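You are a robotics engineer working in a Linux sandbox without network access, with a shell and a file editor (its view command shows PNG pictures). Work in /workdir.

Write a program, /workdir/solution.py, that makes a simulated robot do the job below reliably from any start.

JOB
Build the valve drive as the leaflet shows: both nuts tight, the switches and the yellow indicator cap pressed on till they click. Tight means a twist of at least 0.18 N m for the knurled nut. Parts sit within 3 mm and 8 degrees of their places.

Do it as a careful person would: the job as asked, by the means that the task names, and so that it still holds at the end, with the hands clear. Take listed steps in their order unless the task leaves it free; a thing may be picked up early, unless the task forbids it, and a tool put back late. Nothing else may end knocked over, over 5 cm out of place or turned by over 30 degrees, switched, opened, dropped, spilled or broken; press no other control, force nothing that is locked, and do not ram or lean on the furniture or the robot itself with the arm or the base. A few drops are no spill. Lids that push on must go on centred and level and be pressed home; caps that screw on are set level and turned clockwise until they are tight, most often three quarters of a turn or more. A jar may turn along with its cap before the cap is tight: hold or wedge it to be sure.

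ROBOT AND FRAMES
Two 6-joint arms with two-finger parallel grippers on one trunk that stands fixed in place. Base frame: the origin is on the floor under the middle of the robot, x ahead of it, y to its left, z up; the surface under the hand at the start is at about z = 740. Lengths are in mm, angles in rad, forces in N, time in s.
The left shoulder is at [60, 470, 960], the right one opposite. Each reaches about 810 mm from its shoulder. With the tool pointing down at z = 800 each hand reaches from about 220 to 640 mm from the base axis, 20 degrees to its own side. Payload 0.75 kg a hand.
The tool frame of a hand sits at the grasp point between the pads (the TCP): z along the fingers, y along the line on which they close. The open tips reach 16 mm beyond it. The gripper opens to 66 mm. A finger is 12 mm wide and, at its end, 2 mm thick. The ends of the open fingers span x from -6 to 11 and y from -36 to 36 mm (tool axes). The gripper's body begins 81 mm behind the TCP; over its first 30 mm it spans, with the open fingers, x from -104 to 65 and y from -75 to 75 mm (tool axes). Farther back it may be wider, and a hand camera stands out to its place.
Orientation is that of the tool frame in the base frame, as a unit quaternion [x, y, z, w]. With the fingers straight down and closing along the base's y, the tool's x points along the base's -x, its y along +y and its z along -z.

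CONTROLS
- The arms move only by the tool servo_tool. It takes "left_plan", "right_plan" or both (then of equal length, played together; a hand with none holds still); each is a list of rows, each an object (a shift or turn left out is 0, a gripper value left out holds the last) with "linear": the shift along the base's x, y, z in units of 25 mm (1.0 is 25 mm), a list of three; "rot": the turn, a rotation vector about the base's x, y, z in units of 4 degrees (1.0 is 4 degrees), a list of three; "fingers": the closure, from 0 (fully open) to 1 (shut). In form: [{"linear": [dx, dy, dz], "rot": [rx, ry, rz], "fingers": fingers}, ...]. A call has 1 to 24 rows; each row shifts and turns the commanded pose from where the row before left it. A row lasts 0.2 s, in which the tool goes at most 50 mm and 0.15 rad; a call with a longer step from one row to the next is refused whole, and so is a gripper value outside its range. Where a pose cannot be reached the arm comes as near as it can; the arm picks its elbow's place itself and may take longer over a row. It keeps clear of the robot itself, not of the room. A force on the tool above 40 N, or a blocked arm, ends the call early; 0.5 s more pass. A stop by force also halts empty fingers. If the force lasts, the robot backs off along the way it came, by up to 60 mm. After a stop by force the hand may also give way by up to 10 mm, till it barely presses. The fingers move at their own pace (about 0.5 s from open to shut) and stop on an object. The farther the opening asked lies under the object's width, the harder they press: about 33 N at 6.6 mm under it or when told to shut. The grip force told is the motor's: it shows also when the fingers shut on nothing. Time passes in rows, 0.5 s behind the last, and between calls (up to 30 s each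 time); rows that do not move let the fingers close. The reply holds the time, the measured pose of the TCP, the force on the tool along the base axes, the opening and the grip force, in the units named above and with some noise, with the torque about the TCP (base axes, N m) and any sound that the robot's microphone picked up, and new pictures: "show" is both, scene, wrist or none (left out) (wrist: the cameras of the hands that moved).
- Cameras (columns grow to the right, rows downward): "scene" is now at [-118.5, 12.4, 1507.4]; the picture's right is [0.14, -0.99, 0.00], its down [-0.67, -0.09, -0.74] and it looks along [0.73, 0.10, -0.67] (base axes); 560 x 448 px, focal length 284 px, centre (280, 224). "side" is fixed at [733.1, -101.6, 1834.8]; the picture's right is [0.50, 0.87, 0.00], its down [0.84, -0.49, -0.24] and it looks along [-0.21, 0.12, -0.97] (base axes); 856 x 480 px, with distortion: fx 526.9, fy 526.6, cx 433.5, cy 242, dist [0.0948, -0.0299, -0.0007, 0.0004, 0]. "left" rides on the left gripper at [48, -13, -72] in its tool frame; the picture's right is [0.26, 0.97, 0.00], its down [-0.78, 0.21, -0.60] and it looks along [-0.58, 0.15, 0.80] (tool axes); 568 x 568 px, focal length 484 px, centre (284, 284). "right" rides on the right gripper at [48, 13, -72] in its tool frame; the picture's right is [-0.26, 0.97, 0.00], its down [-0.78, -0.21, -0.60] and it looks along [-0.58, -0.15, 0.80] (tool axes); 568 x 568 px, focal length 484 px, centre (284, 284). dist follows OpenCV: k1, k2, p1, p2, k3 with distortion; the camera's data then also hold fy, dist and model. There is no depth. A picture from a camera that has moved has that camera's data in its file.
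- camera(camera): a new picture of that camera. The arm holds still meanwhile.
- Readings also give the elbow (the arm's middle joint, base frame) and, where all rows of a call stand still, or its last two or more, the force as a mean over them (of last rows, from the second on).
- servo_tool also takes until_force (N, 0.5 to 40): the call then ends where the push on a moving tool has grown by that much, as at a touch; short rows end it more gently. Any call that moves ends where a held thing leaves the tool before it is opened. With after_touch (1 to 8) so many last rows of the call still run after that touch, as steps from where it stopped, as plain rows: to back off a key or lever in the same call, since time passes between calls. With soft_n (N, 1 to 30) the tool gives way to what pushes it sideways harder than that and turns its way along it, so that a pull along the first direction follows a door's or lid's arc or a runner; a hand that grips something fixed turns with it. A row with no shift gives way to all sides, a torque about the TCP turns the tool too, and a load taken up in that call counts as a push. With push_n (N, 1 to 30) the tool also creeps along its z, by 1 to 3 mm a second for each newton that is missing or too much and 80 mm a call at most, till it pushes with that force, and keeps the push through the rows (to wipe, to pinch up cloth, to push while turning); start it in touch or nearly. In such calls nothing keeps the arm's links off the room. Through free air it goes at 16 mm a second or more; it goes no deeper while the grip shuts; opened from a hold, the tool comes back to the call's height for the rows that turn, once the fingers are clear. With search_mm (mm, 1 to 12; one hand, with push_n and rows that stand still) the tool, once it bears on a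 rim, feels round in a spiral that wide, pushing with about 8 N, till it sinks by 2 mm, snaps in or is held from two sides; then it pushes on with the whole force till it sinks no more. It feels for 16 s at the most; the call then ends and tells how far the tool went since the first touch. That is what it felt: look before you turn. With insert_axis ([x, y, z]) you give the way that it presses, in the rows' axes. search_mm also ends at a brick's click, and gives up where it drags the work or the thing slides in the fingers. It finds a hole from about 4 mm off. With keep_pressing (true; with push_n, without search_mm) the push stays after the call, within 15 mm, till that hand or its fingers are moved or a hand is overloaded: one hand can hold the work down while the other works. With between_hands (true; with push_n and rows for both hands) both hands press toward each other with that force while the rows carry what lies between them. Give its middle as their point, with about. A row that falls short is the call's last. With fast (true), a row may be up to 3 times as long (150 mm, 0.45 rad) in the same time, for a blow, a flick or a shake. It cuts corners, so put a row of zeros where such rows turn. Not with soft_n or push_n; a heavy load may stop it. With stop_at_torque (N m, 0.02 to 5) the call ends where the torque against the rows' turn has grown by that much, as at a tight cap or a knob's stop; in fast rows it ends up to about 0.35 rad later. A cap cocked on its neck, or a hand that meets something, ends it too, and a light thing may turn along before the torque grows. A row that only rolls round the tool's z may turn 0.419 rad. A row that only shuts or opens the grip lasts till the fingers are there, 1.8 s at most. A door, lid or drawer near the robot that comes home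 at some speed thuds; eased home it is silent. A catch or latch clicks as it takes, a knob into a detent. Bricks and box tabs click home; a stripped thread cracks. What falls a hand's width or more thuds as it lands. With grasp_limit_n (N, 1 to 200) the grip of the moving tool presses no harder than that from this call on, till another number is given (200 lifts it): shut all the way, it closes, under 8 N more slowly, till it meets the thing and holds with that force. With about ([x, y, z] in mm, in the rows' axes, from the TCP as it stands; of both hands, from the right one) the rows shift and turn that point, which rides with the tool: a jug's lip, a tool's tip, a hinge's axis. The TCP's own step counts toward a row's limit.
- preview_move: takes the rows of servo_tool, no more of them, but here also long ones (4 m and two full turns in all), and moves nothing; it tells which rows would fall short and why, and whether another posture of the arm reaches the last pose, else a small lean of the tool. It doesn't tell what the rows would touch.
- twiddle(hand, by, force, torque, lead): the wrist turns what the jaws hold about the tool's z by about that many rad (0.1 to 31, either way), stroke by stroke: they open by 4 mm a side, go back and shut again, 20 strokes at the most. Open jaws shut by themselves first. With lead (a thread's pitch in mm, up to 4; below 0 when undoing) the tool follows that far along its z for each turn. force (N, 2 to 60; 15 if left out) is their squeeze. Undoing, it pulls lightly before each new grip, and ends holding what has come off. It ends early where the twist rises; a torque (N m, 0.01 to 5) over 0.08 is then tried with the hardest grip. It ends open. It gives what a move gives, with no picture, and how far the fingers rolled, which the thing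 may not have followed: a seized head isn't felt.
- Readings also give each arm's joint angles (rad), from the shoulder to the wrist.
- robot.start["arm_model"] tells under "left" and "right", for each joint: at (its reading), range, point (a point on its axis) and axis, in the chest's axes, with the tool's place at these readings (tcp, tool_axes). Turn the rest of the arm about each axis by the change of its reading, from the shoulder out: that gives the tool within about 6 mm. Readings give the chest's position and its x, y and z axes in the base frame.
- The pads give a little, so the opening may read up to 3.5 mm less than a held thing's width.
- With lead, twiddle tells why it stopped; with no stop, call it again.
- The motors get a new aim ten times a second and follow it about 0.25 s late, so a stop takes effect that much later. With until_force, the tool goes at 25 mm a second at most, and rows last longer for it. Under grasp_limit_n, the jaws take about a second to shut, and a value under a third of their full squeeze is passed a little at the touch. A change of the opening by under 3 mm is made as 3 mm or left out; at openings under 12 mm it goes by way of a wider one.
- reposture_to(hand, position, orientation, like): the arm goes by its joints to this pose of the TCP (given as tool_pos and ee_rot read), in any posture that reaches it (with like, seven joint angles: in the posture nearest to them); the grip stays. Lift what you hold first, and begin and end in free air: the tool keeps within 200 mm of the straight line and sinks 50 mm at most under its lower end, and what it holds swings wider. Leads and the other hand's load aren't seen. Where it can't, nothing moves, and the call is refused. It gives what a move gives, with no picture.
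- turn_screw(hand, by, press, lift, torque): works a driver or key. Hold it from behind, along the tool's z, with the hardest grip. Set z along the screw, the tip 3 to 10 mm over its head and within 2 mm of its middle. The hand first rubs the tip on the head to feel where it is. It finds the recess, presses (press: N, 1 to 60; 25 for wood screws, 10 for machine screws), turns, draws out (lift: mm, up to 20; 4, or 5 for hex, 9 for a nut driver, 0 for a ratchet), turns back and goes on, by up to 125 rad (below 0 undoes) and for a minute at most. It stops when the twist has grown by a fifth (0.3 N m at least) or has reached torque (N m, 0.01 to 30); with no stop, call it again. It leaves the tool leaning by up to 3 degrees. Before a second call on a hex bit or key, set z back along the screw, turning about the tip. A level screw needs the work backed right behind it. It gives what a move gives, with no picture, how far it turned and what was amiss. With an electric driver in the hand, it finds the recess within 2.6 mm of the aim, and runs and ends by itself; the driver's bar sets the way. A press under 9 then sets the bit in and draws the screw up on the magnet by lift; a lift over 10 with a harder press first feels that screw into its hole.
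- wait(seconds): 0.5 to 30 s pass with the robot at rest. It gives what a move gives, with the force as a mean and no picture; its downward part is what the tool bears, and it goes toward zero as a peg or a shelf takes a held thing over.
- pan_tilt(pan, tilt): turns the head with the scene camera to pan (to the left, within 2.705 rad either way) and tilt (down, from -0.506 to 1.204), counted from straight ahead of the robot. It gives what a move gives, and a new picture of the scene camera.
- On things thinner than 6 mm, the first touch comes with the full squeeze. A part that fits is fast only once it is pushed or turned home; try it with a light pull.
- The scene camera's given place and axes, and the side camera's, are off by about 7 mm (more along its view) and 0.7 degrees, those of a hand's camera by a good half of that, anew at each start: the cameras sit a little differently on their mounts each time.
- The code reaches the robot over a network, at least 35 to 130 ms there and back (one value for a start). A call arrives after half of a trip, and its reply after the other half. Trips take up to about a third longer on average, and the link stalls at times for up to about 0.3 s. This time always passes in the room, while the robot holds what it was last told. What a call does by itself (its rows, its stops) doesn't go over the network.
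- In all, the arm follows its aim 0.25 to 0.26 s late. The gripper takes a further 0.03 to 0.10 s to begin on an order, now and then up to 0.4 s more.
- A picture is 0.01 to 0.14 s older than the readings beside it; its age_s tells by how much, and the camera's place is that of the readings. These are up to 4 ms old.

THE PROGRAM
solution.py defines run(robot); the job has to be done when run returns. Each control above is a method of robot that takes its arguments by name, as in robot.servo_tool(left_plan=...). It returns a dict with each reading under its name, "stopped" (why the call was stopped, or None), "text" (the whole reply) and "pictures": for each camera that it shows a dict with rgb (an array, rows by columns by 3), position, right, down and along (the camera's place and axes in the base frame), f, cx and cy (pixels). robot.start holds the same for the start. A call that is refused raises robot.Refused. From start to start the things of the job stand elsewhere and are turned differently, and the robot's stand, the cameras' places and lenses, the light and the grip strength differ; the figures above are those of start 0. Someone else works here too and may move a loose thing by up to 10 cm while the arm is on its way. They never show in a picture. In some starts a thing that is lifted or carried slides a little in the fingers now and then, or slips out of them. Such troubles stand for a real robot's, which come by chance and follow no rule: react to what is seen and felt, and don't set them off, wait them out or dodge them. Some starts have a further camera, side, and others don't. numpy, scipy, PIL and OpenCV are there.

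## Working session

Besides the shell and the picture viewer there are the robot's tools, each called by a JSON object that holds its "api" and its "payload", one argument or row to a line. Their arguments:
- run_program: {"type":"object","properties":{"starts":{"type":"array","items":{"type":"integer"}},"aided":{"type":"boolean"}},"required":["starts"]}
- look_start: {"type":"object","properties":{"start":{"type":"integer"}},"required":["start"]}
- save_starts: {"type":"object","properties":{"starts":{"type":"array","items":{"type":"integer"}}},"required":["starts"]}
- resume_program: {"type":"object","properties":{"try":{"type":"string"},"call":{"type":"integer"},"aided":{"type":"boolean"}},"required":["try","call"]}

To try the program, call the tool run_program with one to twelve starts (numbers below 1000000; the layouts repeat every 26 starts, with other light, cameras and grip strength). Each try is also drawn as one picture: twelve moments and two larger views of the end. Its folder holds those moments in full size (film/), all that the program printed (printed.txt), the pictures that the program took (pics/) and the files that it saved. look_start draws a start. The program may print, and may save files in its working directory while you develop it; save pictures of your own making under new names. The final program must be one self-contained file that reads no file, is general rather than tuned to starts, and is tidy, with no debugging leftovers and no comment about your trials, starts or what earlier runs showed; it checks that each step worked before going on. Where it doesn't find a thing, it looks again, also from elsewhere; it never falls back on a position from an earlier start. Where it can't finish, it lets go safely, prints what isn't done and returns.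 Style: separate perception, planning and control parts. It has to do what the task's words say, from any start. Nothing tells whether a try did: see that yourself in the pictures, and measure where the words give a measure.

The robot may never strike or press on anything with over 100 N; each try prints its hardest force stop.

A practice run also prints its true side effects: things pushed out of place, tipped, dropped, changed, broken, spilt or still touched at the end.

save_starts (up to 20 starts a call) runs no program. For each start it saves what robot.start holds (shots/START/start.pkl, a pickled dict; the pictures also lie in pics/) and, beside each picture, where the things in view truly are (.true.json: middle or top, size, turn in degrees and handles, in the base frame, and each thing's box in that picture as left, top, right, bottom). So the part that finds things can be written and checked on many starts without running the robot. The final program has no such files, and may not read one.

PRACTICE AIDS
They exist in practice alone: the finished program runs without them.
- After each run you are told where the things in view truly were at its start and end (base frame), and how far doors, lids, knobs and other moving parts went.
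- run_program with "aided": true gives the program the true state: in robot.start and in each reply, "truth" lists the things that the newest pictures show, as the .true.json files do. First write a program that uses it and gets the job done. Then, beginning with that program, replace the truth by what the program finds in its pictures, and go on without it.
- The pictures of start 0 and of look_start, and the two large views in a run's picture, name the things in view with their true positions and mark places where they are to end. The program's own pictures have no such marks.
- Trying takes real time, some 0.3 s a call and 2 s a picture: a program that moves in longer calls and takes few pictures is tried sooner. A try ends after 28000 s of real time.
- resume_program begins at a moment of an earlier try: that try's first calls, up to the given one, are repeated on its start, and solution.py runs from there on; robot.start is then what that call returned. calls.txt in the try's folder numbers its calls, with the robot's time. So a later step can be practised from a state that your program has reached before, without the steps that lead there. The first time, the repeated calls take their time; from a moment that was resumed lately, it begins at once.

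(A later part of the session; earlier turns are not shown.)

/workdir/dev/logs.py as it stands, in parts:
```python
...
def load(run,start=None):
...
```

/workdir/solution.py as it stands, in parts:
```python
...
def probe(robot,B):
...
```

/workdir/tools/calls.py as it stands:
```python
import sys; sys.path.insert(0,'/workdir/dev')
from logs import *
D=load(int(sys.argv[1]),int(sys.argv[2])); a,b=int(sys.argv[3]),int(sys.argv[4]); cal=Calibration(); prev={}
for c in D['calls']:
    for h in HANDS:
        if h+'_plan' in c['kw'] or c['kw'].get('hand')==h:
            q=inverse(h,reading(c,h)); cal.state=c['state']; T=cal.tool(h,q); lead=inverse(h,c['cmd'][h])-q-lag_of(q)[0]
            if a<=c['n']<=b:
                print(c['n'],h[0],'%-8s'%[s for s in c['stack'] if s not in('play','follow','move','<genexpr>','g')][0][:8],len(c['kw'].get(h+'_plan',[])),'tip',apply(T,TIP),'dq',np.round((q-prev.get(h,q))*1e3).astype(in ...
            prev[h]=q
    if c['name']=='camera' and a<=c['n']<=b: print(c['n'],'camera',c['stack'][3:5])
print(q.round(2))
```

{"api": "run_program", "payload": {
  "starts": [22,14,18,4,10,5,0,17,23,2],
  "aided": true
}}

```text
start 22: the program ran to its end; ended at 98 s after 69 calls; force stops 3, the hardest at 40 N; side effects: none; picture: runs/024_start22/film.png
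truly, at the start (base frame, mm): valve drive casting middle [516.0, -49.0, 788.0], turned 20.0 degrees; drive motor middle [464.0, 246.0, 759.0], turned 122.0 degrees; small gear middle [602.0, 254.0, 752.0], turned 87.0 degrees; medium gear middle [513.0, 187.0, 752.0], turned 65.0 degrees; large gear middle [549.0, 403.0, 747.0], turned 158.0 degrees; output wheel middle [452.0, 412.0, 774.0], turned 96.0 degrees; top plate middle [611.0, -351.0, 760.0], turned 90.0 degrees; spacer sleeve middle [610.0, 412.0, 766.0], turned -120.0 degrees; switch cam middle [489.0, -355.0, 749.0], turned 106.0 degrees; spacer sleeve middle [556.0, 298.0, 771.0], turned -71.0 degrees; switch cam middle [446.0, -190.0, 744.0], turned -32.0 degrees; knurled nut middle [618.0, -212.0, 752.0], turned 109.0 degrees; limit switch middle [447.0, -247.0, 746.0], turned 94.0 degrees; knurled nut middle [683.0, -320.0, 747.0], turned 95.0 degrees; limit switch middle [555.0, -453.0, 746.0], turned -121.0 degrees; indicator cap middle [521.0, -308.0, 752.0], turned -14.0 degrees
truly, at the end (base frame, mm): valve drive casting middle [518.0, -50.0, 788.0], turned 21.0 degrees; drive motor middle [464.0, 246.0, 759.0], turned 122.0 degrees; small gear middle [602.0, 254.0, 752.0], turned 87.0 degrees; medium gear middle [513.0, 187.0, 752.0], turned 65.0 degrees; large gear middle [549.0, 403.0, 747.0], turned 158.0 degrees; output wheel middle [452.0, 412.0, 774.0], turned 96.0 degrees; top plate middle [611.0, -351.0, 760.0], turned 90.0 degrees; spacer sleeve middle [610.0, 412.0, 766.0], turned -120.0 degrees; switch cam middle [489.0, -355.0, 749.0], turned 106.0 degrees; spacer sleeve middle [556.0, 298.0, 771.0], turned -71.0 degrees; switch cam middle [446.0, -190.0, 744.0], turned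 -32.0 degrees; knurled nut middle [608.0, -16.0, 835.0], turned 62.0 degrees; limit switch middle [447.0, -247.0, 746.0], turned 94.0 degrees; knurled nut middle [683.0, -320.0, 747.0], turned 95.0 degrees; limit switch middle [555.0, -453.0, 746.0], turned -121.0 degrees; indicator cap middle [521.0, -308.0, 752.0], turned -14.0 degrees

start 14: the program ran to its end; ended at 138 s after 98 calls; force stops 4, the hardest at 40 N; side effects: none; picture: runs/024_start14/film.png
truly, at the start (base frame, mm): valve drive casting middle [560.0, 94.0, 788.0], turned -4.0 degrees; drive motor middle [527.0, 425.0, 759.0], turned 120.0 degrees; small gear middle [476.0, 407.0, 752.0], turned -114.0 degrees; medium gear middle [527.0, 262.0, 752.0], turned 143.0 degrees; large gear middle [543.0, 330.0, 752.0], turned -75.0 degrees; output wheel middle [626.0, 270.0, 779.0], turned 97.0 degrees; top plate middle [660.0, -170.0, 760.0], turned -109.0 degrees; spacer sleeve middle [481.0, 348.0, 771.0], turned 64.0 degrees; switch cam middle [446.0, -201.0, 744.0], turned 171.0 degrees; spacer sleeve middle [611.0, 376.0, 771.0], turned 119.0 degrees; switch cam middle [552.0, -153.0, 749.0], turned -50.0 degrees; knurled nut middle [536.0, -207.0, 752.0], turned 41.0 degrees; limit switch middle [489.0, -202.0, 751.0], turned 57.0 degrees; knurled nut middle [485.0, -351.0, 747.0], turned 36.0 degrees; limit switch middle [567.0, -283.0, 751.0], turned 128.0 degrees; indicator cap middle [575.0, -352.0, 747.0], turned 124.0 degrees
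truly, at the end (base frame, mm): valve drive casting middle [561.0, 96.0, 788.0], turned -4.0 degrees; drive motor middle [527.0, 425.0, 759.0], turned 120.0 degrees; small gear middle [476.0, 407.0, 752.0], turned -114.0 degrees; medium gear middle [527.0, 262.0, 752.0], turned 143.0 degrees; large gear middle [543.0, 330.0, 752.0], turned -75.0 degrees; output wheel middle [626.0, 270.0, 779.0], turned 97.0 degrees; top plate middle [660.0, -170.0, 760.0], turned -109.0 degrees; spacer sleeve middle [481.0, 348.0, 771.0], turned 64.0 degrees; switch cam middle [446.0, -201.0, 744.0], turned 171.0 degrees; spacer sleeve middle [611.0, 376.0, 771.0], turned 119.0 degrees; switch cam middle [552.0, -153.0, 749.0], turned -49.0 degrees; knurled nut middle [657.0, 89.0, 835.0], turned 34.0 degrees; limit switch middle [489.0, -202.0, 751.0], turned 57.0 degrees; knurled nut middle [485.0, -351.0, 747.0], turned 36.0 degrees; limit switch middle [567.0, -283.0, 751.0], turned 128.0 degrees; indicator cap middle [575.0, -352.0, 747.0], turned 124.0 degrees

start 18: the program ran to its end; ended at 117 s after 82 calls; force stops 4, the hardest at 40 N; side effects: none; picture: runs/024_start18/film.png
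truly, at the start (base frame, mm): valve drive casting middle [577.0, 11.0, 788.0], turned 14.0 degrees; drive motor middle [480.0, 407.0, 754.0], turned 35.0 degrees; small gear middle [668.0, 400.0, 747.0], turned 17.0 degrees; medium gear middle [479.0, 157.0, 752.0], turned -97.0 degrees; large gear middle [557.0, 280.0, 752.0], turned -176.0 degrees; output wheel middle [674.0, 205.0, 774.0], turned -176.0 degrees; top plate middle [619.0, -442.0, 756.0], turned -83.0 degrees; spacer sleeve middle [623.0, 159.0, 771.0], turned 90.0 degrees; switch cam middle [529.0, -280.0, 749.0], turned -15.0 degrees; spacer sleeve middle [609.0, 325.0, 771.0], turned 77.0 degrees; switch cam middle [573.0, -272.0, 749.0], turned 34.0 degrees; knurled nut middle [496.0, -405.0, 752.0], turned -117.0 degrees; limit switch middle [438.0, -420.0, 746.0], turned 73.0 degrees; knurled nut middle [476.0, -262.0, 752.0], turned 43.0 degrees; limit switch middle [494.0, -368.0, 751.0], turned -91.0 degrees; indicator cap middle [530.0, -342.0, 752.0], turned -106.0 degrees
truly, at the end (base frame, mm): valve drive casting middle [578.0, 11.0, 788.0], turned 13.0 degrees; drive motor middle [480.0, 407.0, 754.0], turned 35.0 degrees; small gear middle [668.0, 400.0, 747.0], turned 17.0 degrees; medium gear middle [479.0, 157.0, 752.0], turned -97.0 degrees; large gear middle [557.0, 280.0, 752.0], turned -176.0 degrees; output wheel middle [674.0, 205.0, 774.0], turned -176.0 degrees; top plate middle [619.0, -442.0, 756.0], turned -83.0 degrees; spacer sleeve middle [623.0, 159.0, 771.0], turned 90.0 degrees; switch cam middle [529.0, -280.0, 749.0], turned -15.0 degrees; spacer sleeve middle [609.0, 325.0, 771.0], turned 77.0 degrees; switch cam middle [573.0, -272.0, 749.0], turned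 34.0 degrees; knurled nut middle [496.0, -405.0, 752.0], turned -117.0 degrees; limit switch middle [438.0, -420.0, 746.0], turned 73.0 degrees; knurled nut middle [671.0, 34.0, 835.0], turned 57.0 degrees; limit switch middle [494.0, -368.0, 751.0], turned -91.0 degrees; indicator cap middle [530.0, -342.0, 752.0], turned -106.0 degrees

start 4: the program ran to its end; ended at 112 s after 70 calls; force stops 0; side effects: none; picture: runs/024_start4/film.png
truly, at the start (base frame, mm): valve drive casting middle [540.0, -11.0, 788.0], turned 14.0 degrees; drive motor middle [633.0, 415.0, 754.0], turned -20.0 degrees; small gear middle [670.0, 172.0, 747.0], turned -6.0 degrees; medium gear middle [476.0, 208.0, 752.0], turned 133.0 degrees; large gear middle [448.0, 413.0, 747.0], turned -145.0 degrees; output wheel middle [582.0, 201.0, 779.0], turned -157.0 degrees; top plate middle [650.0, -417.0, 758.0], turned -112.0 degrees; spacer sleeve middle [528.0, 298.0, 771.0], turned 151.0 degrees; switch cam middle [518.0, -240.0, 749.0], turned 46.0 degrees; spacer sleeve middle [573.0, 337.0, 771.0], turned 157.0 degrees; switch cam middle [578.0, -321.0, 749.0], turned -128.0 degrees; knurled nut middle [622.0, -247.0, 752.0], turned 119.0 degrees; limit switch middle [515.0, -444.0, 746.0], turned -69.0 degrees; knurled nut middle [472.0, -388.0, 753.0], turned -101.0 degrees; limit switch middle [514.0, -370.0, 751.0], turned -40.0 degrees; indicator cap middle [692.0, -259.0, 747.0], turned -3.0 degrees
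truly, at the end (base frame, mm): valve drive casting middle [541.0, -10.0, 788.0], turned 14.0 degrees; drive motor middle [633.0, 415.0, 754.0], turned -20.0 degrees; small gear middle [670.0, 172.0, 747.0], turned -6.0 degrees; medium gear middle [476.0, 208.0, 752.0], turned 133.0 degrees; large gear middle [448.0, 413.0, 747.0], turned -145.0 degrees; output wheel middle [582.0, 201.0, 779.0], turned -157.0 degrees; top plate middle [650.0, -417.0, 758.0], turned -112.0 degrees; spacer sleeve middle [528.0, 298.0, 771.0], turned 151.0 degrees; switch cam middle [518.0, -240.0, 749.0], turned 46.0 degrees; spacer sleeve middle [573.0, 337.0, 771.0], turned 157.0 degrees; switch cam middle [578.0, -321.0, 749.0], turned -128.0 degrees; knurled nut middle [634.0, 12.0, 835.0], turned 79.0 degrees; limit switch middle [515.0, -444.0, 746.0], turned -69.0 degrees; knurled nut middle [472.0, -388.0, 753.0], turned -101.0 degrees; limit switch middle [514.0, -370.0, 751.0], turned -41.0 degrees; indicator cap middle [692.0, -259.0, 747.0], turned -3.0 degrees

start 10: the program ran to its end; ended at 93 s after 67 calls; force stops 3, the hardest at 40 N; side effects: none; picture: runs/024_start10/film.png
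truly, at the start (base frame, mm): valve drive casting middle [481.0, 37.0, 788.0], turned -105.0 degrees; drive motor middle [606.0, 453.0, 754.0], turned -12.0 degrees; small gear middle [431.0, 234.0, 752.0], turned -61.0 degrees; medium gear middle [522.0, 392.0, 752.0], turned 77.0 degrees; large gear middle [572.0, 274.0, 752.0], turned 37.0 degrees; output wheel middle [460.0, 390.0, 779.0], turned 176.0 degrees; top plate middle [584.0, -245.0, 761.0], turned -91.0 degrees; spacer sleeve middle [511.0, 440.0, 766.0], turned -14.0 degrees; switch cam middle [454.0, -217.0, 749.0], turned -133.0 degrees; spacer sleeve middle [396.0, 369.0, 766.0], turned -98.0 degrees; switch cam middle [537.0, -211.0, 749.0], turned -126.0 degrees; knurled nut middle [469.0, -383.0, 747.0], turned -102.0 degrees; limit switch middle [446.0, -168.0, 751.0], turned -135.0 degrees; knurled nut middle [412.0, -377.0, 747.0], turned 137.0 degrees; limit switch middle [451.0, -330.0, 754.0], turned -91.0 degrees; indicator cap middle [481.0, -266.0, 752.0], turned 29.0 degrees
truly, at the end (base frame, mm): valve drive casting middle [481.0, 37.0, 788.0], turned -105.0 degrees; drive motor middle [606.0, 453.0, 754.0], turned -12.0 degrees; small gear middle [431.0, 234.0, 752.0], turned -61.0 degrees; medium gear middle [522.0, 392.0, 752.0], turned 77.0 degrees; large gear middle [572.0, 274.0, 752.0], turned 37.0 degrees; output wheel middle [460.0, 390.0, 779.0], turned 176.0 degrees; top plate middle [584.0, -245.0, 761.0], turned -91.0 degrees; spacer sleeve middle [511.0, 440.0, 766.0], turned -14.0 degrees; switch cam middle [454.0, -217.0, 749.0], turned -133.0 degrees; spacer sleeve middle [396.0, 369.0, 766.0], turned -98.0 degrees; switch cam middle [537.0, -211.0, 749.0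], turned -126.0 degrees; knurled nut middle [469.0, -383.0, 747.0], turned -102.0 degrees; limit switch middle [446.0, -168.0, 751.0], turned -135.0 degrees; knurled nut middle [456.0, -56.0, 835.0], turned 153.0 degrees; limit switch middle [451.0, -330.0, 754.0], turned -91.0 degrees; indicator cap middle [481.0, -266.0, 752.0], turned 29.0 degrees

start 5: the program ran to its end; ended at 101 s after 65 calls; force stops 3, the hardest at 40 N; side effects: vd nut0 is still touched; picture: runs/024_start5/film.png
truly, at the start (base frame, mm): valve drive casting middle [519.0, 61.0, 788.0], turned -7.0 degrees; drive motor middle [449.0, 564.0, 754.0], turned 171.0 degrees; small gear middle [578.0, 503.0, 752.0], turned 26.0 degrees; medium gear middle [505.0, 548.0, 747.0], turned 6.0 degrees; large gear middle [539.0, 359.0, 752.0], turned 165.0 degrees; output wheel middle [633.0, 368.0, 774.0], turned -120.0 degrees; top plate middle [612.0, -197.0, 759.0], turned 72.0 degrees; spacer sleeve middle [523.0, 442.0, 771.0], turned 42.0 degrees; switch cam middle [535.0, -102.0, 749.0], turned 115.0 degrees; spacer sleeve middle [502.0, 503.0, 771.0], turned 82.0 degrees; switch cam middle [469.0, -303.0, 744.0], turned 125.0 degrees; knurled nut middle [518.0, -51.0, 752.0], turned -26.0 degrees; limit switch middle [397.0, -284.0, 746.0], turned -92.0 degrees; knurled nut middle [465.0, -111.0, 752.0], turned -94.0 degrees; limit switch middle [395.0, -211.0, 746.0], turned -104.0 degrees; indicator cap middle [473.0, -156.0, 752.0], turned -73.0 degrees
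truly, at the end (base frame, mm): valve drive casting middle [516.0, 70.0, 788.0], turned -3.0 degrees; drive motor middle [449.0, 564.0, 754.0], turned 171.0 degrees; small gear middle [578.0, 503.0, 752.0], turned 26.0 degrees; medium gear middle [505.0, 548.0, 747.0], turned 6.0 degrees; large gear middle [539.0, 359.0, 752.0], turned 165.0 degrees; output wheel middle [633.0, 368.0, 774.0], turned -120.0 degrees; top plate middle [612.0, -197.0, 759.0], turned 72.0 degrees; spacer sleeve middle [523.0, 442.0, 771.0], turned 42.0 degrees; switch cam middle [535.0, -102.0, 749.0], turned 116.0 degrees; spacer sleeve middle [502.0, 503.0, 771.0], turned 82.0 degrees; switch cam middle [469.0, -303.0, 744.0], turned 125.0 degrees; knurled nut middle [612.0, 64.0, 835.0], turned -48.0 degrees; limit switch middle [397.0, -284.0, 746.0], turned -92.0 degrees; knurled nut middle [465.0, -111.0, 752.0], turned -94.0 degrees; limit switch middle [395.0, -211.0, 746.0], turned -104.0 degrees; indicator cap middle [473.0, -156.0, 752.0], turned -72.0 degrees

start 0: the program ran to its end; ended at 98 s after 64 calls; force stops 0; side effects: none; picture: runs/024_start0/film.png
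truly, at the start (base frame, mm): valve drive casting middle [476.0, 11.0, 788.0], turned 9.0 degrees; drive motor middle [600.0, 208.0, 759.0], turned 11.0 degrees; small gear middle [473.0, 256.0, 752.0], turned 36.0 degrees; medium gear middle [580.0, 318.0, 752.0], turned 35.0 degrees; large gear middle [554.0, 451.0, 747.0], turned -70.0 degrees; output wheel middle [483.0, 458.0, 774.0], turned -8.0 degrees; top plate middle [609.0, -309.0, 760.0], turned -77.0 degrees; spacer sleeve middle [426.0, 444.0, 766.0], turned 19.0 degrees; switch cam middle [479.0, -161.0, 749.0], turned 102.0 degrees; spacer sleeve middle [545.0, 257.0, 771.0], turned 38.0 degrees; switch cam middle [452.0, -242.0, 749.0], turned -102.0 degrees; knurled nut middle [426.0, -144.0, 753.0], turned -74.0 degrees; limit switch middle [631.0, -137.0, 746.0], turned -88.0 degrees; knurled nut middle [396.0, -279.0, 747.0], turned -93.0 degrees; limit switch middle [508.0, -382.0, 746.0], turned 175.0 degrees; indicator cap middle [435.0, -338.0, 752.0], turned -94.0 degrees
truly, at the end (base frame, mm): valve drive casting middle [476.0, 11.0, 788.0], turned 9.0 degrees; drive motor middle [600.0, 208.0, 759.0], turned 11.0 degrees; small gear middle [473.0, 256.0, 752.0], turned 36.0 degrees; medium gear middle [580.0, 318.0, 752.0], turned 35.0 degrees; large gear middle [554.0, 451.0, 747.0], turned -70.0 degrees; output wheel middle [483.0, 458.0, 774.0], turned -8.0 degrees; top plate middle [609.0, -309.0, 760.0], turned -77.0 degrees; spacer sleeve middle [426.0, 444.0, 766.0], turned 19.0 degrees; switch cam middle [479.0, -161.0, 749.0], turned 102.0 degrees; spacer sleeve middle [545.0, 257.0, 771.0], turned 38.0 degrees; switch cam middle [452.0, -242.0, 749.0], turned -102.0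 degrees; knurled nut middle [571.0, 25.0, 834.0], turned -32.0 degrees; limit switch middle [631.0, -137.0, 746.0], turned -88.0 degrees; knurled nut middle [396.0, -279.0, 747.0], turned -93.0 degrees; limit switch middle [508.0, -382.0, 746.0], turned 175.0 degrees; indicator cap middle [435.0, -338.0, 752.0], turned -94.0 degrees

start 17: the program ran to its end; ended at 201 s after 198 calls; force stops 0; side effects: none; picture: runs/024_start17/film.png
truly, at the start (base frame, mm): valve drive casting middle [497.0, 11.0, 788.0], turned -13.0 degrees; drive motor middle [590.0, 461.0, 754.0], turned -116.0 degrees; small gear middle [548.0, 381.0, 752.0], turned 5.0 degrees; medium gear middle [445.0, 224.0, 752.0], turned -94.0 degrees; large gear middle [512.0, 274.0, 752.0], turned -94.0 degrees; output wheel middle [639.0, 344.0, 774.0], turned 4.0 degrees; top plate middle [577.0, -250.0, 761.0], turned -90.0 degrees; spacer sleeve middle [558.0, 272.0, 771.0], turned -70.0 degrees; switch cam middle [467.0, -400.0, 744.0], turned 113.0 degrees; spacer sleeve middle [495.0, 353.0, 771.0], turned 121.0 degrees; switch cam middle [506.0, -316.0, 749.0], turned 179.0 degrees; knurled nut middle [397.0, -226.0, 747.0], turned -67.0 degrees; limit switch middle [442.0, -148.0, 751.0], turned 172.0 degrees; knurled nut middle [424.0, -335.0, 753.0], turned -139.0 degrees; limit switch middle [506.0, -403.0, 746.0], turned -107.0 degrees; indicator cap middle [634.0, -291.0, 747.0], turned -154.0 degrees
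truly, at the end (base frame, mm): valve drive casting middle [497.0, 11.0, 788.0], turned -13.0 degrees; drive motor middle [590.0, 461.0, 754.0], turned -116.0 degrees; small gear middle [548.0, 381.0, 752.0], turned 5.0 degrees; medium gear middle [445.0, 224.0, 752.0], turned -94.0 degrees; large gear middle [512.0, 274.0, 752.0], turned -94.0 degrees; output wheel middle [639.0, 344.0, 774.0], turned 4.0 degrees; top plate middle [577.0, -250.0, 761.0], turned -90.0 degrees; spacer sleeve middle [558.0, 272.0, 771.0], turned -70.0 degrees; switch cam middle [467.0, -400.0, 744.0], turned 113.0 degrees; spacer sleeve middle [495.0, 353.0, 771.0], turned 121.0 degrees; switch cam middle [506.0, -316.0, 749.0], turned 179.0 degrees; knurled nut middle [397.0, -226.0, 747.0], turned -67.0 degrees; limit switch middle [442.0, -148.0, 751.0], turned 172.0 degrees; knurled nut middle [591.0, -11.0, 835.0], turned -26.0 degrees; limit switch middle [506.0, -403.0, 746.0], turned -107.0 degrees; indicator cap middle [634.0, -291.0, 747.0], turned -154.0 degrees
Traceback (most recent call last):
  File "solution.py", line 71, in run
    B.carry_out(step)
    ~~~~~~~~~~~^^^^^^
  File "/workdir/src/s70_building.py", line 76, in carry_out
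    raise Setback(reason)
s50_arm.Setback: the robot refused a move: row 7 steps farther than a row can; nothing moved

start 23: the program ran to its end; ended at 110 s after 65 calls; force stops 0; side effects: none; picture: runs/024_start23/film.png
truly, at the start (base frame, mm): valve drive casting middle [441.0, 109.0, 788.0], turned -13.0 degrees; drive motor middle [422.0, 495.0, 754.0], turned -108.0 degrees; small gear middle [407.0, 346.0, 752.0], turned -86.0 degrees; medium gear middle [515.0, 388.0, 752.0], turned 162.0 degrees; large gear middle [512.0, 316.0, 752.0], turned -169.0 degrees; output wheel middle [550.0, 510.0, 774.0], turned 25.0 degrees; top plate middle [527.0, -200.0, 761.0], turned -90.0 degrees; spacer sleeve middle [486.0, 445.0, 771.0], turned -78.0 degrees; switch cam middle [347.0, -170.0, 744.0], turned -169.0 degrees; spacer sleeve middle [447.0, 422.0, 771.0], turned 50.0 degrees; switch cam middle [417.0, -238.0, 749.0], turned -81.0 degrees; knurled nut middle [427.0, -286.0, 752.0], turned 163.0 degrees; limit switch middle [478.0, -98.0, 751.0], turned -18.0 degrees; knurled nut middle [391.0, -136.0, 752.0], turned 22.0 degrees; limit switch middle [528.0, -349.0, 746.0], turned -169.0 degrees; indicator cap middle [583.0, -175.0, 747.0], turned 0.0 degrees
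truly, at the end (base frame, mm): valve drive casting middle [441.0, 109.0, 788.0], turned -13.0 degrees; drive motor middle [422.0, 495.0, 754.0], turned -108.0 degrees; small gear middle [407.0, 346.0, 752.0], turned -86.0 degrees; medium gear middle [515.0, 388.0, 752.0], turned 162.0 degrees; large gear middle [512.0, 316.0, 752.0], turned -169.0 degrees; output wheel middle [550.0, 510.0, 774.0], turned 25.0 degrees; top plate middle [527.0, -200.0, 761.0], turned -90.0 degrees; spacer sleeve middle [486.0, 445.0, 771.0], turned -78.0 degrees; switch cam middle [347.0, -170.0, 744.0], turned -169.0 degrees; spacer sleeve middle [447.0, 422.0, 771.0], turned 50.0 degrees; switch cam middle [417.0, -238.0, 749.0], turned -81.0 degrees; knurled nut middle [427.0, -286.0, 752.0], turned 164.0 degrees; limit switch middle [478.0, -98.0, 751.0], turned -18.0 degrees; knurled nut middle [535.0, 87.0, 833.0], turned -47.0 degrees; limit switch middle [528.0, -349.0, 746.0], turned -169.0 degrees; indicator cap middle [583.0, -175.0, 747.0], turned 0.0 degrees

start 2: the program ran to its end; ended at 5 s after 94 calls; force stops 0; side effects: none; picture: runs/024_start2/film.png
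truly, at the start (base frame, mm): valve drive casting middle [416.0, 132.0, 788.0], turned 42.0 degrees; drive motor middle [431.0, 496.0, 759.0], turned -103.0 degrees; small gear middle [382.0, 415.0, 752.0], turned -26.0 degrees; medium gear middle [353.0, 349.0, 752.0], turned 23.0 degrees; large gear middle [433.0, 554.0, 747.0], turned -72.0 degrees; output wheel middle [305.0, 552.0, 774.0], turned 162.0 degrees; top plate middle [524.0, -161.0, 757.0], turned 158.0 degrees; spacer sleeve middle [438.0, 302.0, 771.0], turned 4.0 degrees; switch cam middle [421.0, -110.0, 749.0], turned -76.0 degrees; spacer sleeve middle [426.0, 379.0, 771.0], turned 27.0 degrees; switch cam middle [437.0, -59.0, 749.0], turned -174.0 degrees; knurled nut middle [473.0, -303.0, 747.0], turned -129.0 degrees; limit switch middle [345.0, -177.0, 754.0], turned -90.0 degrees; knurled nut middle [333.0, -134.0, 752.0], turned -163.0 degrees; limit switch middle [384.0, -144.0, 751.0], turned 80.0 degrees; indicator cap middle [392.0, -296.0, 747.0], turned 116.0 degrees
truly, at the end (base frame, mm): valve drive casting middle [416.0, 132.0, 788.0], turned 42.0 degrees; drive motor middle [431.0, 496.0, 759.0], turned -103.0 degrees; small gear middle [382.0, 415.0, 752.0], turned -26.0 degrees; medium gear middle [353.0, 349.0, 752.0], turned 23.0 degrees; large gear middle [433.0, 554.0, 747.0], turned -72.0 degrees; output wheel middle [305.0, 552.0, 774.0], turned 162.0 degrees; top plate middle [524.0, -161.0, 757.0], turned 158.0 degrees; spacer sleeve middle [438.0, 302.0, 771.0], turned 4.0 degrees; switch cam middle [421.0, -110.0, 749.0], turned -76.0 degrees; spacer sleeve middle [426.0, 379.0, 771.0], turned 27.0 degrees; switch cam middle [437.0, -59.0, 749.0], turned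 -174.0 degrees; knurled nut middle [473.0, -303.0, 747.0], turned -129.0 degrees; limit switch middle [345.0, -177.0, 754.0], turned -90.0 degrees; knurled nut middle [333.0, -134.0, 752.0], turned -163.0 degrees; limit switch middle [384.0, -144.0, 751.0], turned 80.0 degrees; indicator cap middle [392.0, -296.0, 747.0], turned 116.0 degrees
93
```

```bash
cd /workdir; for s in 22 14 18 4 10 5 0 23; do echo "-- $s"; grep -E " (crank|roll|touch|c|r|end) " runs/024_start$s/notes.txt | sed 's/  */ /g;s/the force on.*//' | cut -c1-110 | tr '\n' '|'; echo; done; python3 tools/calls.py 24 22 58 69 | cut -c1-170; python3 - <<'E'
import pickle
o=pickle.load(open('/workdir/runs/024_start2/probe.pkl','rb'))
for T,t in o[:3]: print(T[:3,3],t[:700].replace('\n',' / '))
E
```

```text
-- 22
55 76s crank right 44 8 0 12|62 84s touch [-6.2 -6.7 2. ] [(835.0, 62.0)]|63 89s c [-11.3 -1.5 2. ] [(835.0, 61.0)] |64 91s c [-0.2 0.5 -1.2] [(835.0, 61.0)] stopped in row 7 (right hand): |65 93s c [ 0.5 -0.2 -2.1] [(835.0, 61.0)] stopped in row 6 (right hand): |66 95s c [ 1.7 -0.2 -2. ] [(835.0, 62.0)] stopped in row 6 (right hand): |69 98s end [(835.0, 62.0)]|
-- 14
84 121s crank left 44 8 1.20 12|91 128s touch [-6.4 5.6 1.6] [(835.0, 34.0)]|92 130s c [ 1.4 1.4 -0.7] [(835.0, 35.0)] stopped in row 8 (left hand): |93 132s c [ 2.3 1.3 -2.3] [(835.0, 34.0)] stopped in row 7 (left hand): |94 134s c [ 2.4 1.3 -2.4] [(835.0, 34.0)] stopped in row 7 (left hand): |95 136s c [ 2.7 1.5 -2.4] [(835.0, 34.0)] stopped in row 7 (left hand): |98 138s end [(835.0, 34.0)]|
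-- 18
69 95s crank left 56 12 1.00 24|75 103s touch [-6.6 5.7 1.6] [(835.0, 59.0)]|76 106s c [ 3.3 1.6 -2.2] [(835.0, 58.0)] stopped in row 12 (left hand): |77 108s c [ 3.5 1.9 -2.2] [(835.0, 57.0)] stopped in row 11 (left hand): |78 111s c [ 3.5 2.1 -2.2] [(835.0, 57.0)] stopped in row 11 (left hand): |79 114s c [ 3.5 2.4 -2.2] [(835.0, 57.0)] stopped in row 11 (left hand): |82 116s end [(835.0, 57.0)]|
-- 4
56 77s crank left 48 8 0.80 12|63 88s touch [-7. 4.9 0.9] [(835.0, 89.0)]|64 93s c [-9.3 1.1 1.1] [(835.0, 84.0)] |65 98s c [-10.1 2. 1.1] [(835.0, 82.0)] |66 104s c [-10.1 3. 1.2] [(835.0, 80.0)] |67 109s c [-9.5 3.2 1.1] [(835.0, 79.0)] |70 112s end [(835.0, 79.0)]|
-- 10
54 71s crank right 20 12 0.60 12|60 79s touch [-4.7 -6.3 0.1] [(835.0, 150.0)]|61 81s c [ 0.1 -0.1 -0.8] [(835.0, 153.0)] stopped in row 6 (right hand): |62 86s c [-2.4 0.1 -2.6] [(835.0, 153.0)] |63 88s c [-1.9 0.3 -2.5] [(835.0, 153.0)] stopped in row 7 (right hand): |64 90s c [-1.8 0.3 -2.5] [(835.0, 153.0)] stopped in row 7 (right hand): |67 93s end [(835.0, 153.0)]|
-- 5
51 71s crank left 36 5 0.60 24|58 79s touch [-5.4 3. 0.3] [(835.0, -35.0)]|59 85s c [-8.7 0.3 1. ] [(835.0, -36.0)] |60 90s c [-8.7 0.1 1. ] [(835.0, -36.0)] |61 96s c [-8.2 0.3 0.9] [(835.0, -38.0)] |62 99s c [ 1.1 3.3 -2.1] [(835.0, -41.0)] stopped in row 12 (left hand): |65 101s end [(835.0, -48.0)]|
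-- 0
52 68s roll right 44 2 16|57 74s touch [ 0.8 -0.8 10.6] [(835.0, -26.0)]|58 79s r [-0.9 2.4 10.1] [(835.0, -120.0)] |59 84s r [-0.9 2.6 10.6] [(835.0, 150.0)] |60 90s r [-1.2 2.5 10. ] [(834.0, 61.0)] |61 95s r [-0.6 2.4 11. ] [(834.0, -32.0)] |64 98s end [(834.0, -32.0)]|
-- 23
51 75s roll right 52 2 22|58 85s touch [-0.1 -0.7 10.4] [(835.0, 7.0)]|59 90s r [-2.5 1.7 8.4] [(835.0, -178.0)] |60 96s r [-0.7 2. 10.6] [(834.0, -30.0)] |61 101s r [-1.4 1.7 10. ] [(833.0, 138.0)] |62 106s r [-2.2 1.5 8.9] [(833.0, -47.0)] |65 110s end [(833.0, -47.0)]|
58 r crank    6 tip [607.6 -12.7 853.6] dq [   1  110 -108    1  -10    1] lead [  2  20 -10 -11  -6  12] F [-12 -10   1] 0.0  
59 r settle   1 tip [608.7 -12.2 853.4] dq [ -1   2   1   1 -10  -3] lead [  1  24  -9 -10   0  14] F [-4 -2  2] 0.0  
60 r settle   1 tip [608.3 -13.6 850.1] dq [ 0  4 -2 -6  7 12] lead [ 1 20 -7 -3 -2  2] F [-3 -2  1] 0.0  
61 r crank    4 tip [608.  -14.1 847.2] dq [ -1   0  13   5 -15  -7] lead [ 4 30  2  1 -8  2] F [-7 -6  6] 0.0  
62 r push     4 tip [608.1 -14.2 847.1] dq [  0  -2   7   2 -10  -2] lead [ 2 50  7 -7 23  9] F [ 9  7 12] 0.0  
63 r crank    24 tip [606.5 -15.9 847.1] dq [ 0 -4  3 -1 13  2] lead [  4  20   4 -12   7  11] F [13  9  4] 0.0  
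64 r crank    24 tip [613.9  -7.1 843.8] dq [   3   84 -169   -5  114    8] lead [   1  -64  173   -6 -108    3] F [-6 -5  0] 0.0 stopped in row 7 (right hand): the force
65 r crank    24 tip [614.8  -7.3 843. ] dq [  4 -13  40 -32 -49  30] lead [ -3 -46 135  26 -65 -27] F [7 5 6] 0.0 stopped in row 6 (right hand): the force on the tool pa
66 r crank    24 tip [615.8  -6.5 843.1] dq [ -3  11 -24  18  18 -16] lead [  0 -56 160   8 -85 -11] F [8 7 5] 0.0 stopped in row 6 (right hand): the force on the tool pa
67 r crank    5 tip [602.2 -17.7 876.6] dq [   0 -130  135    2    1    2] lead [  0 -11 -12  -3  11   1] F [12 10 -4] 0.0  
68 r grip     1 tip [602.1 -18.3 876.9] dq [ 0  0 -2 -4  6  0] lead [  0 -11 -10   1   5   0] F [-7 -5 -1] 66.1  
69 camera ['crank', '<lambda>']
[ 0.7  0.9  0.9 -0.   0.7  0.1]
[ 130. -130.  985.] right hand would fall short: row 14, 15, 16, 17, 18, 19, 20, 21, 22, 23 (row 14: the arm would meet the robot's body; short by 11.0 mm and 0.0 rad; no clear posture reaches the last pose from here)
[ 130. -130.  985.] right hand would fall short: row 14, 15, 16, 17, 18, 19, 20, 21, 22, 23 (row 14: the arm would meet the robot's body; short by 11.0 mm and 0.0 rad; no clear posture reaches the last pose from here)
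[ 130. -130.  985.] right hand would fall short: row 14, 15, 16, 17, 18, 19, 20, 21, 22, 23 (row 14: the arm would meet the robot's body; short by 11.0 mm and 0.0 rad; no clear posture reaches the last pose from here)
```

```bash
cd /workdir; wc -l src/*.py dev/*.py tools/*.py; ls runs | tail -20
```

```text
   234 src/s10_geometry.py
   198 src/s20_models.py
    99 src/s22_job.py
    76 src/s25_kinematics.py
   264 src/s30_tracking.py
    91 src/s35_calibration.py
    98 src/s38_room.py
    44 src/s40_finding.py
   206 src/s42_spotting.py
   271 src/s45_planning.py
   239 src/s50_arm.py
   236 src/s55_eyes.py
   173 src/s60_handling.py
   122 src/s65_fastening.py
   103 src/s70_building.py
    28 dev/data.py
    49 dev/full.py
    35 dev/kin.py
    19 dev/logs.py
    46 dev/rig.py
    23 dev/simple.py
    20 dev/survey_data.py
    29 dev/trial.py
    54 dev/viz.py
     9 tools/an1.py
    21 tools/an_ctl.py
    17 tools/an_ctl2.py
    14 tools/an_err.py
    30 tools/an_err2.py
    12 tools/calls.py
    39 tools/fit_cast.py
    38 tools/fit_fingers.py
    77 tools/fit_parts.py
    25 tools/lagfit.py
    17 tools/lagplot.py
    22 tools/lags.py
    10 tools/layouts.py
    17 tools/mont.py
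    37 tools/plan_test.py
    20 tools/reach.py
    18 tools/shots.py
    19 tools/spot_test.py
    17 tools/spot_view.py
    14 tools/stiff.py
  3230 total
021_start2
022_start2
023_start10
023_start14
023_start18
023_start2
023_start22
023_start23
023_start4
023_start5
024_start0
024_start10
024_start14
024_start17
024_start18
024_start2
024_start22
024_start23
024_start4
024_start5
```

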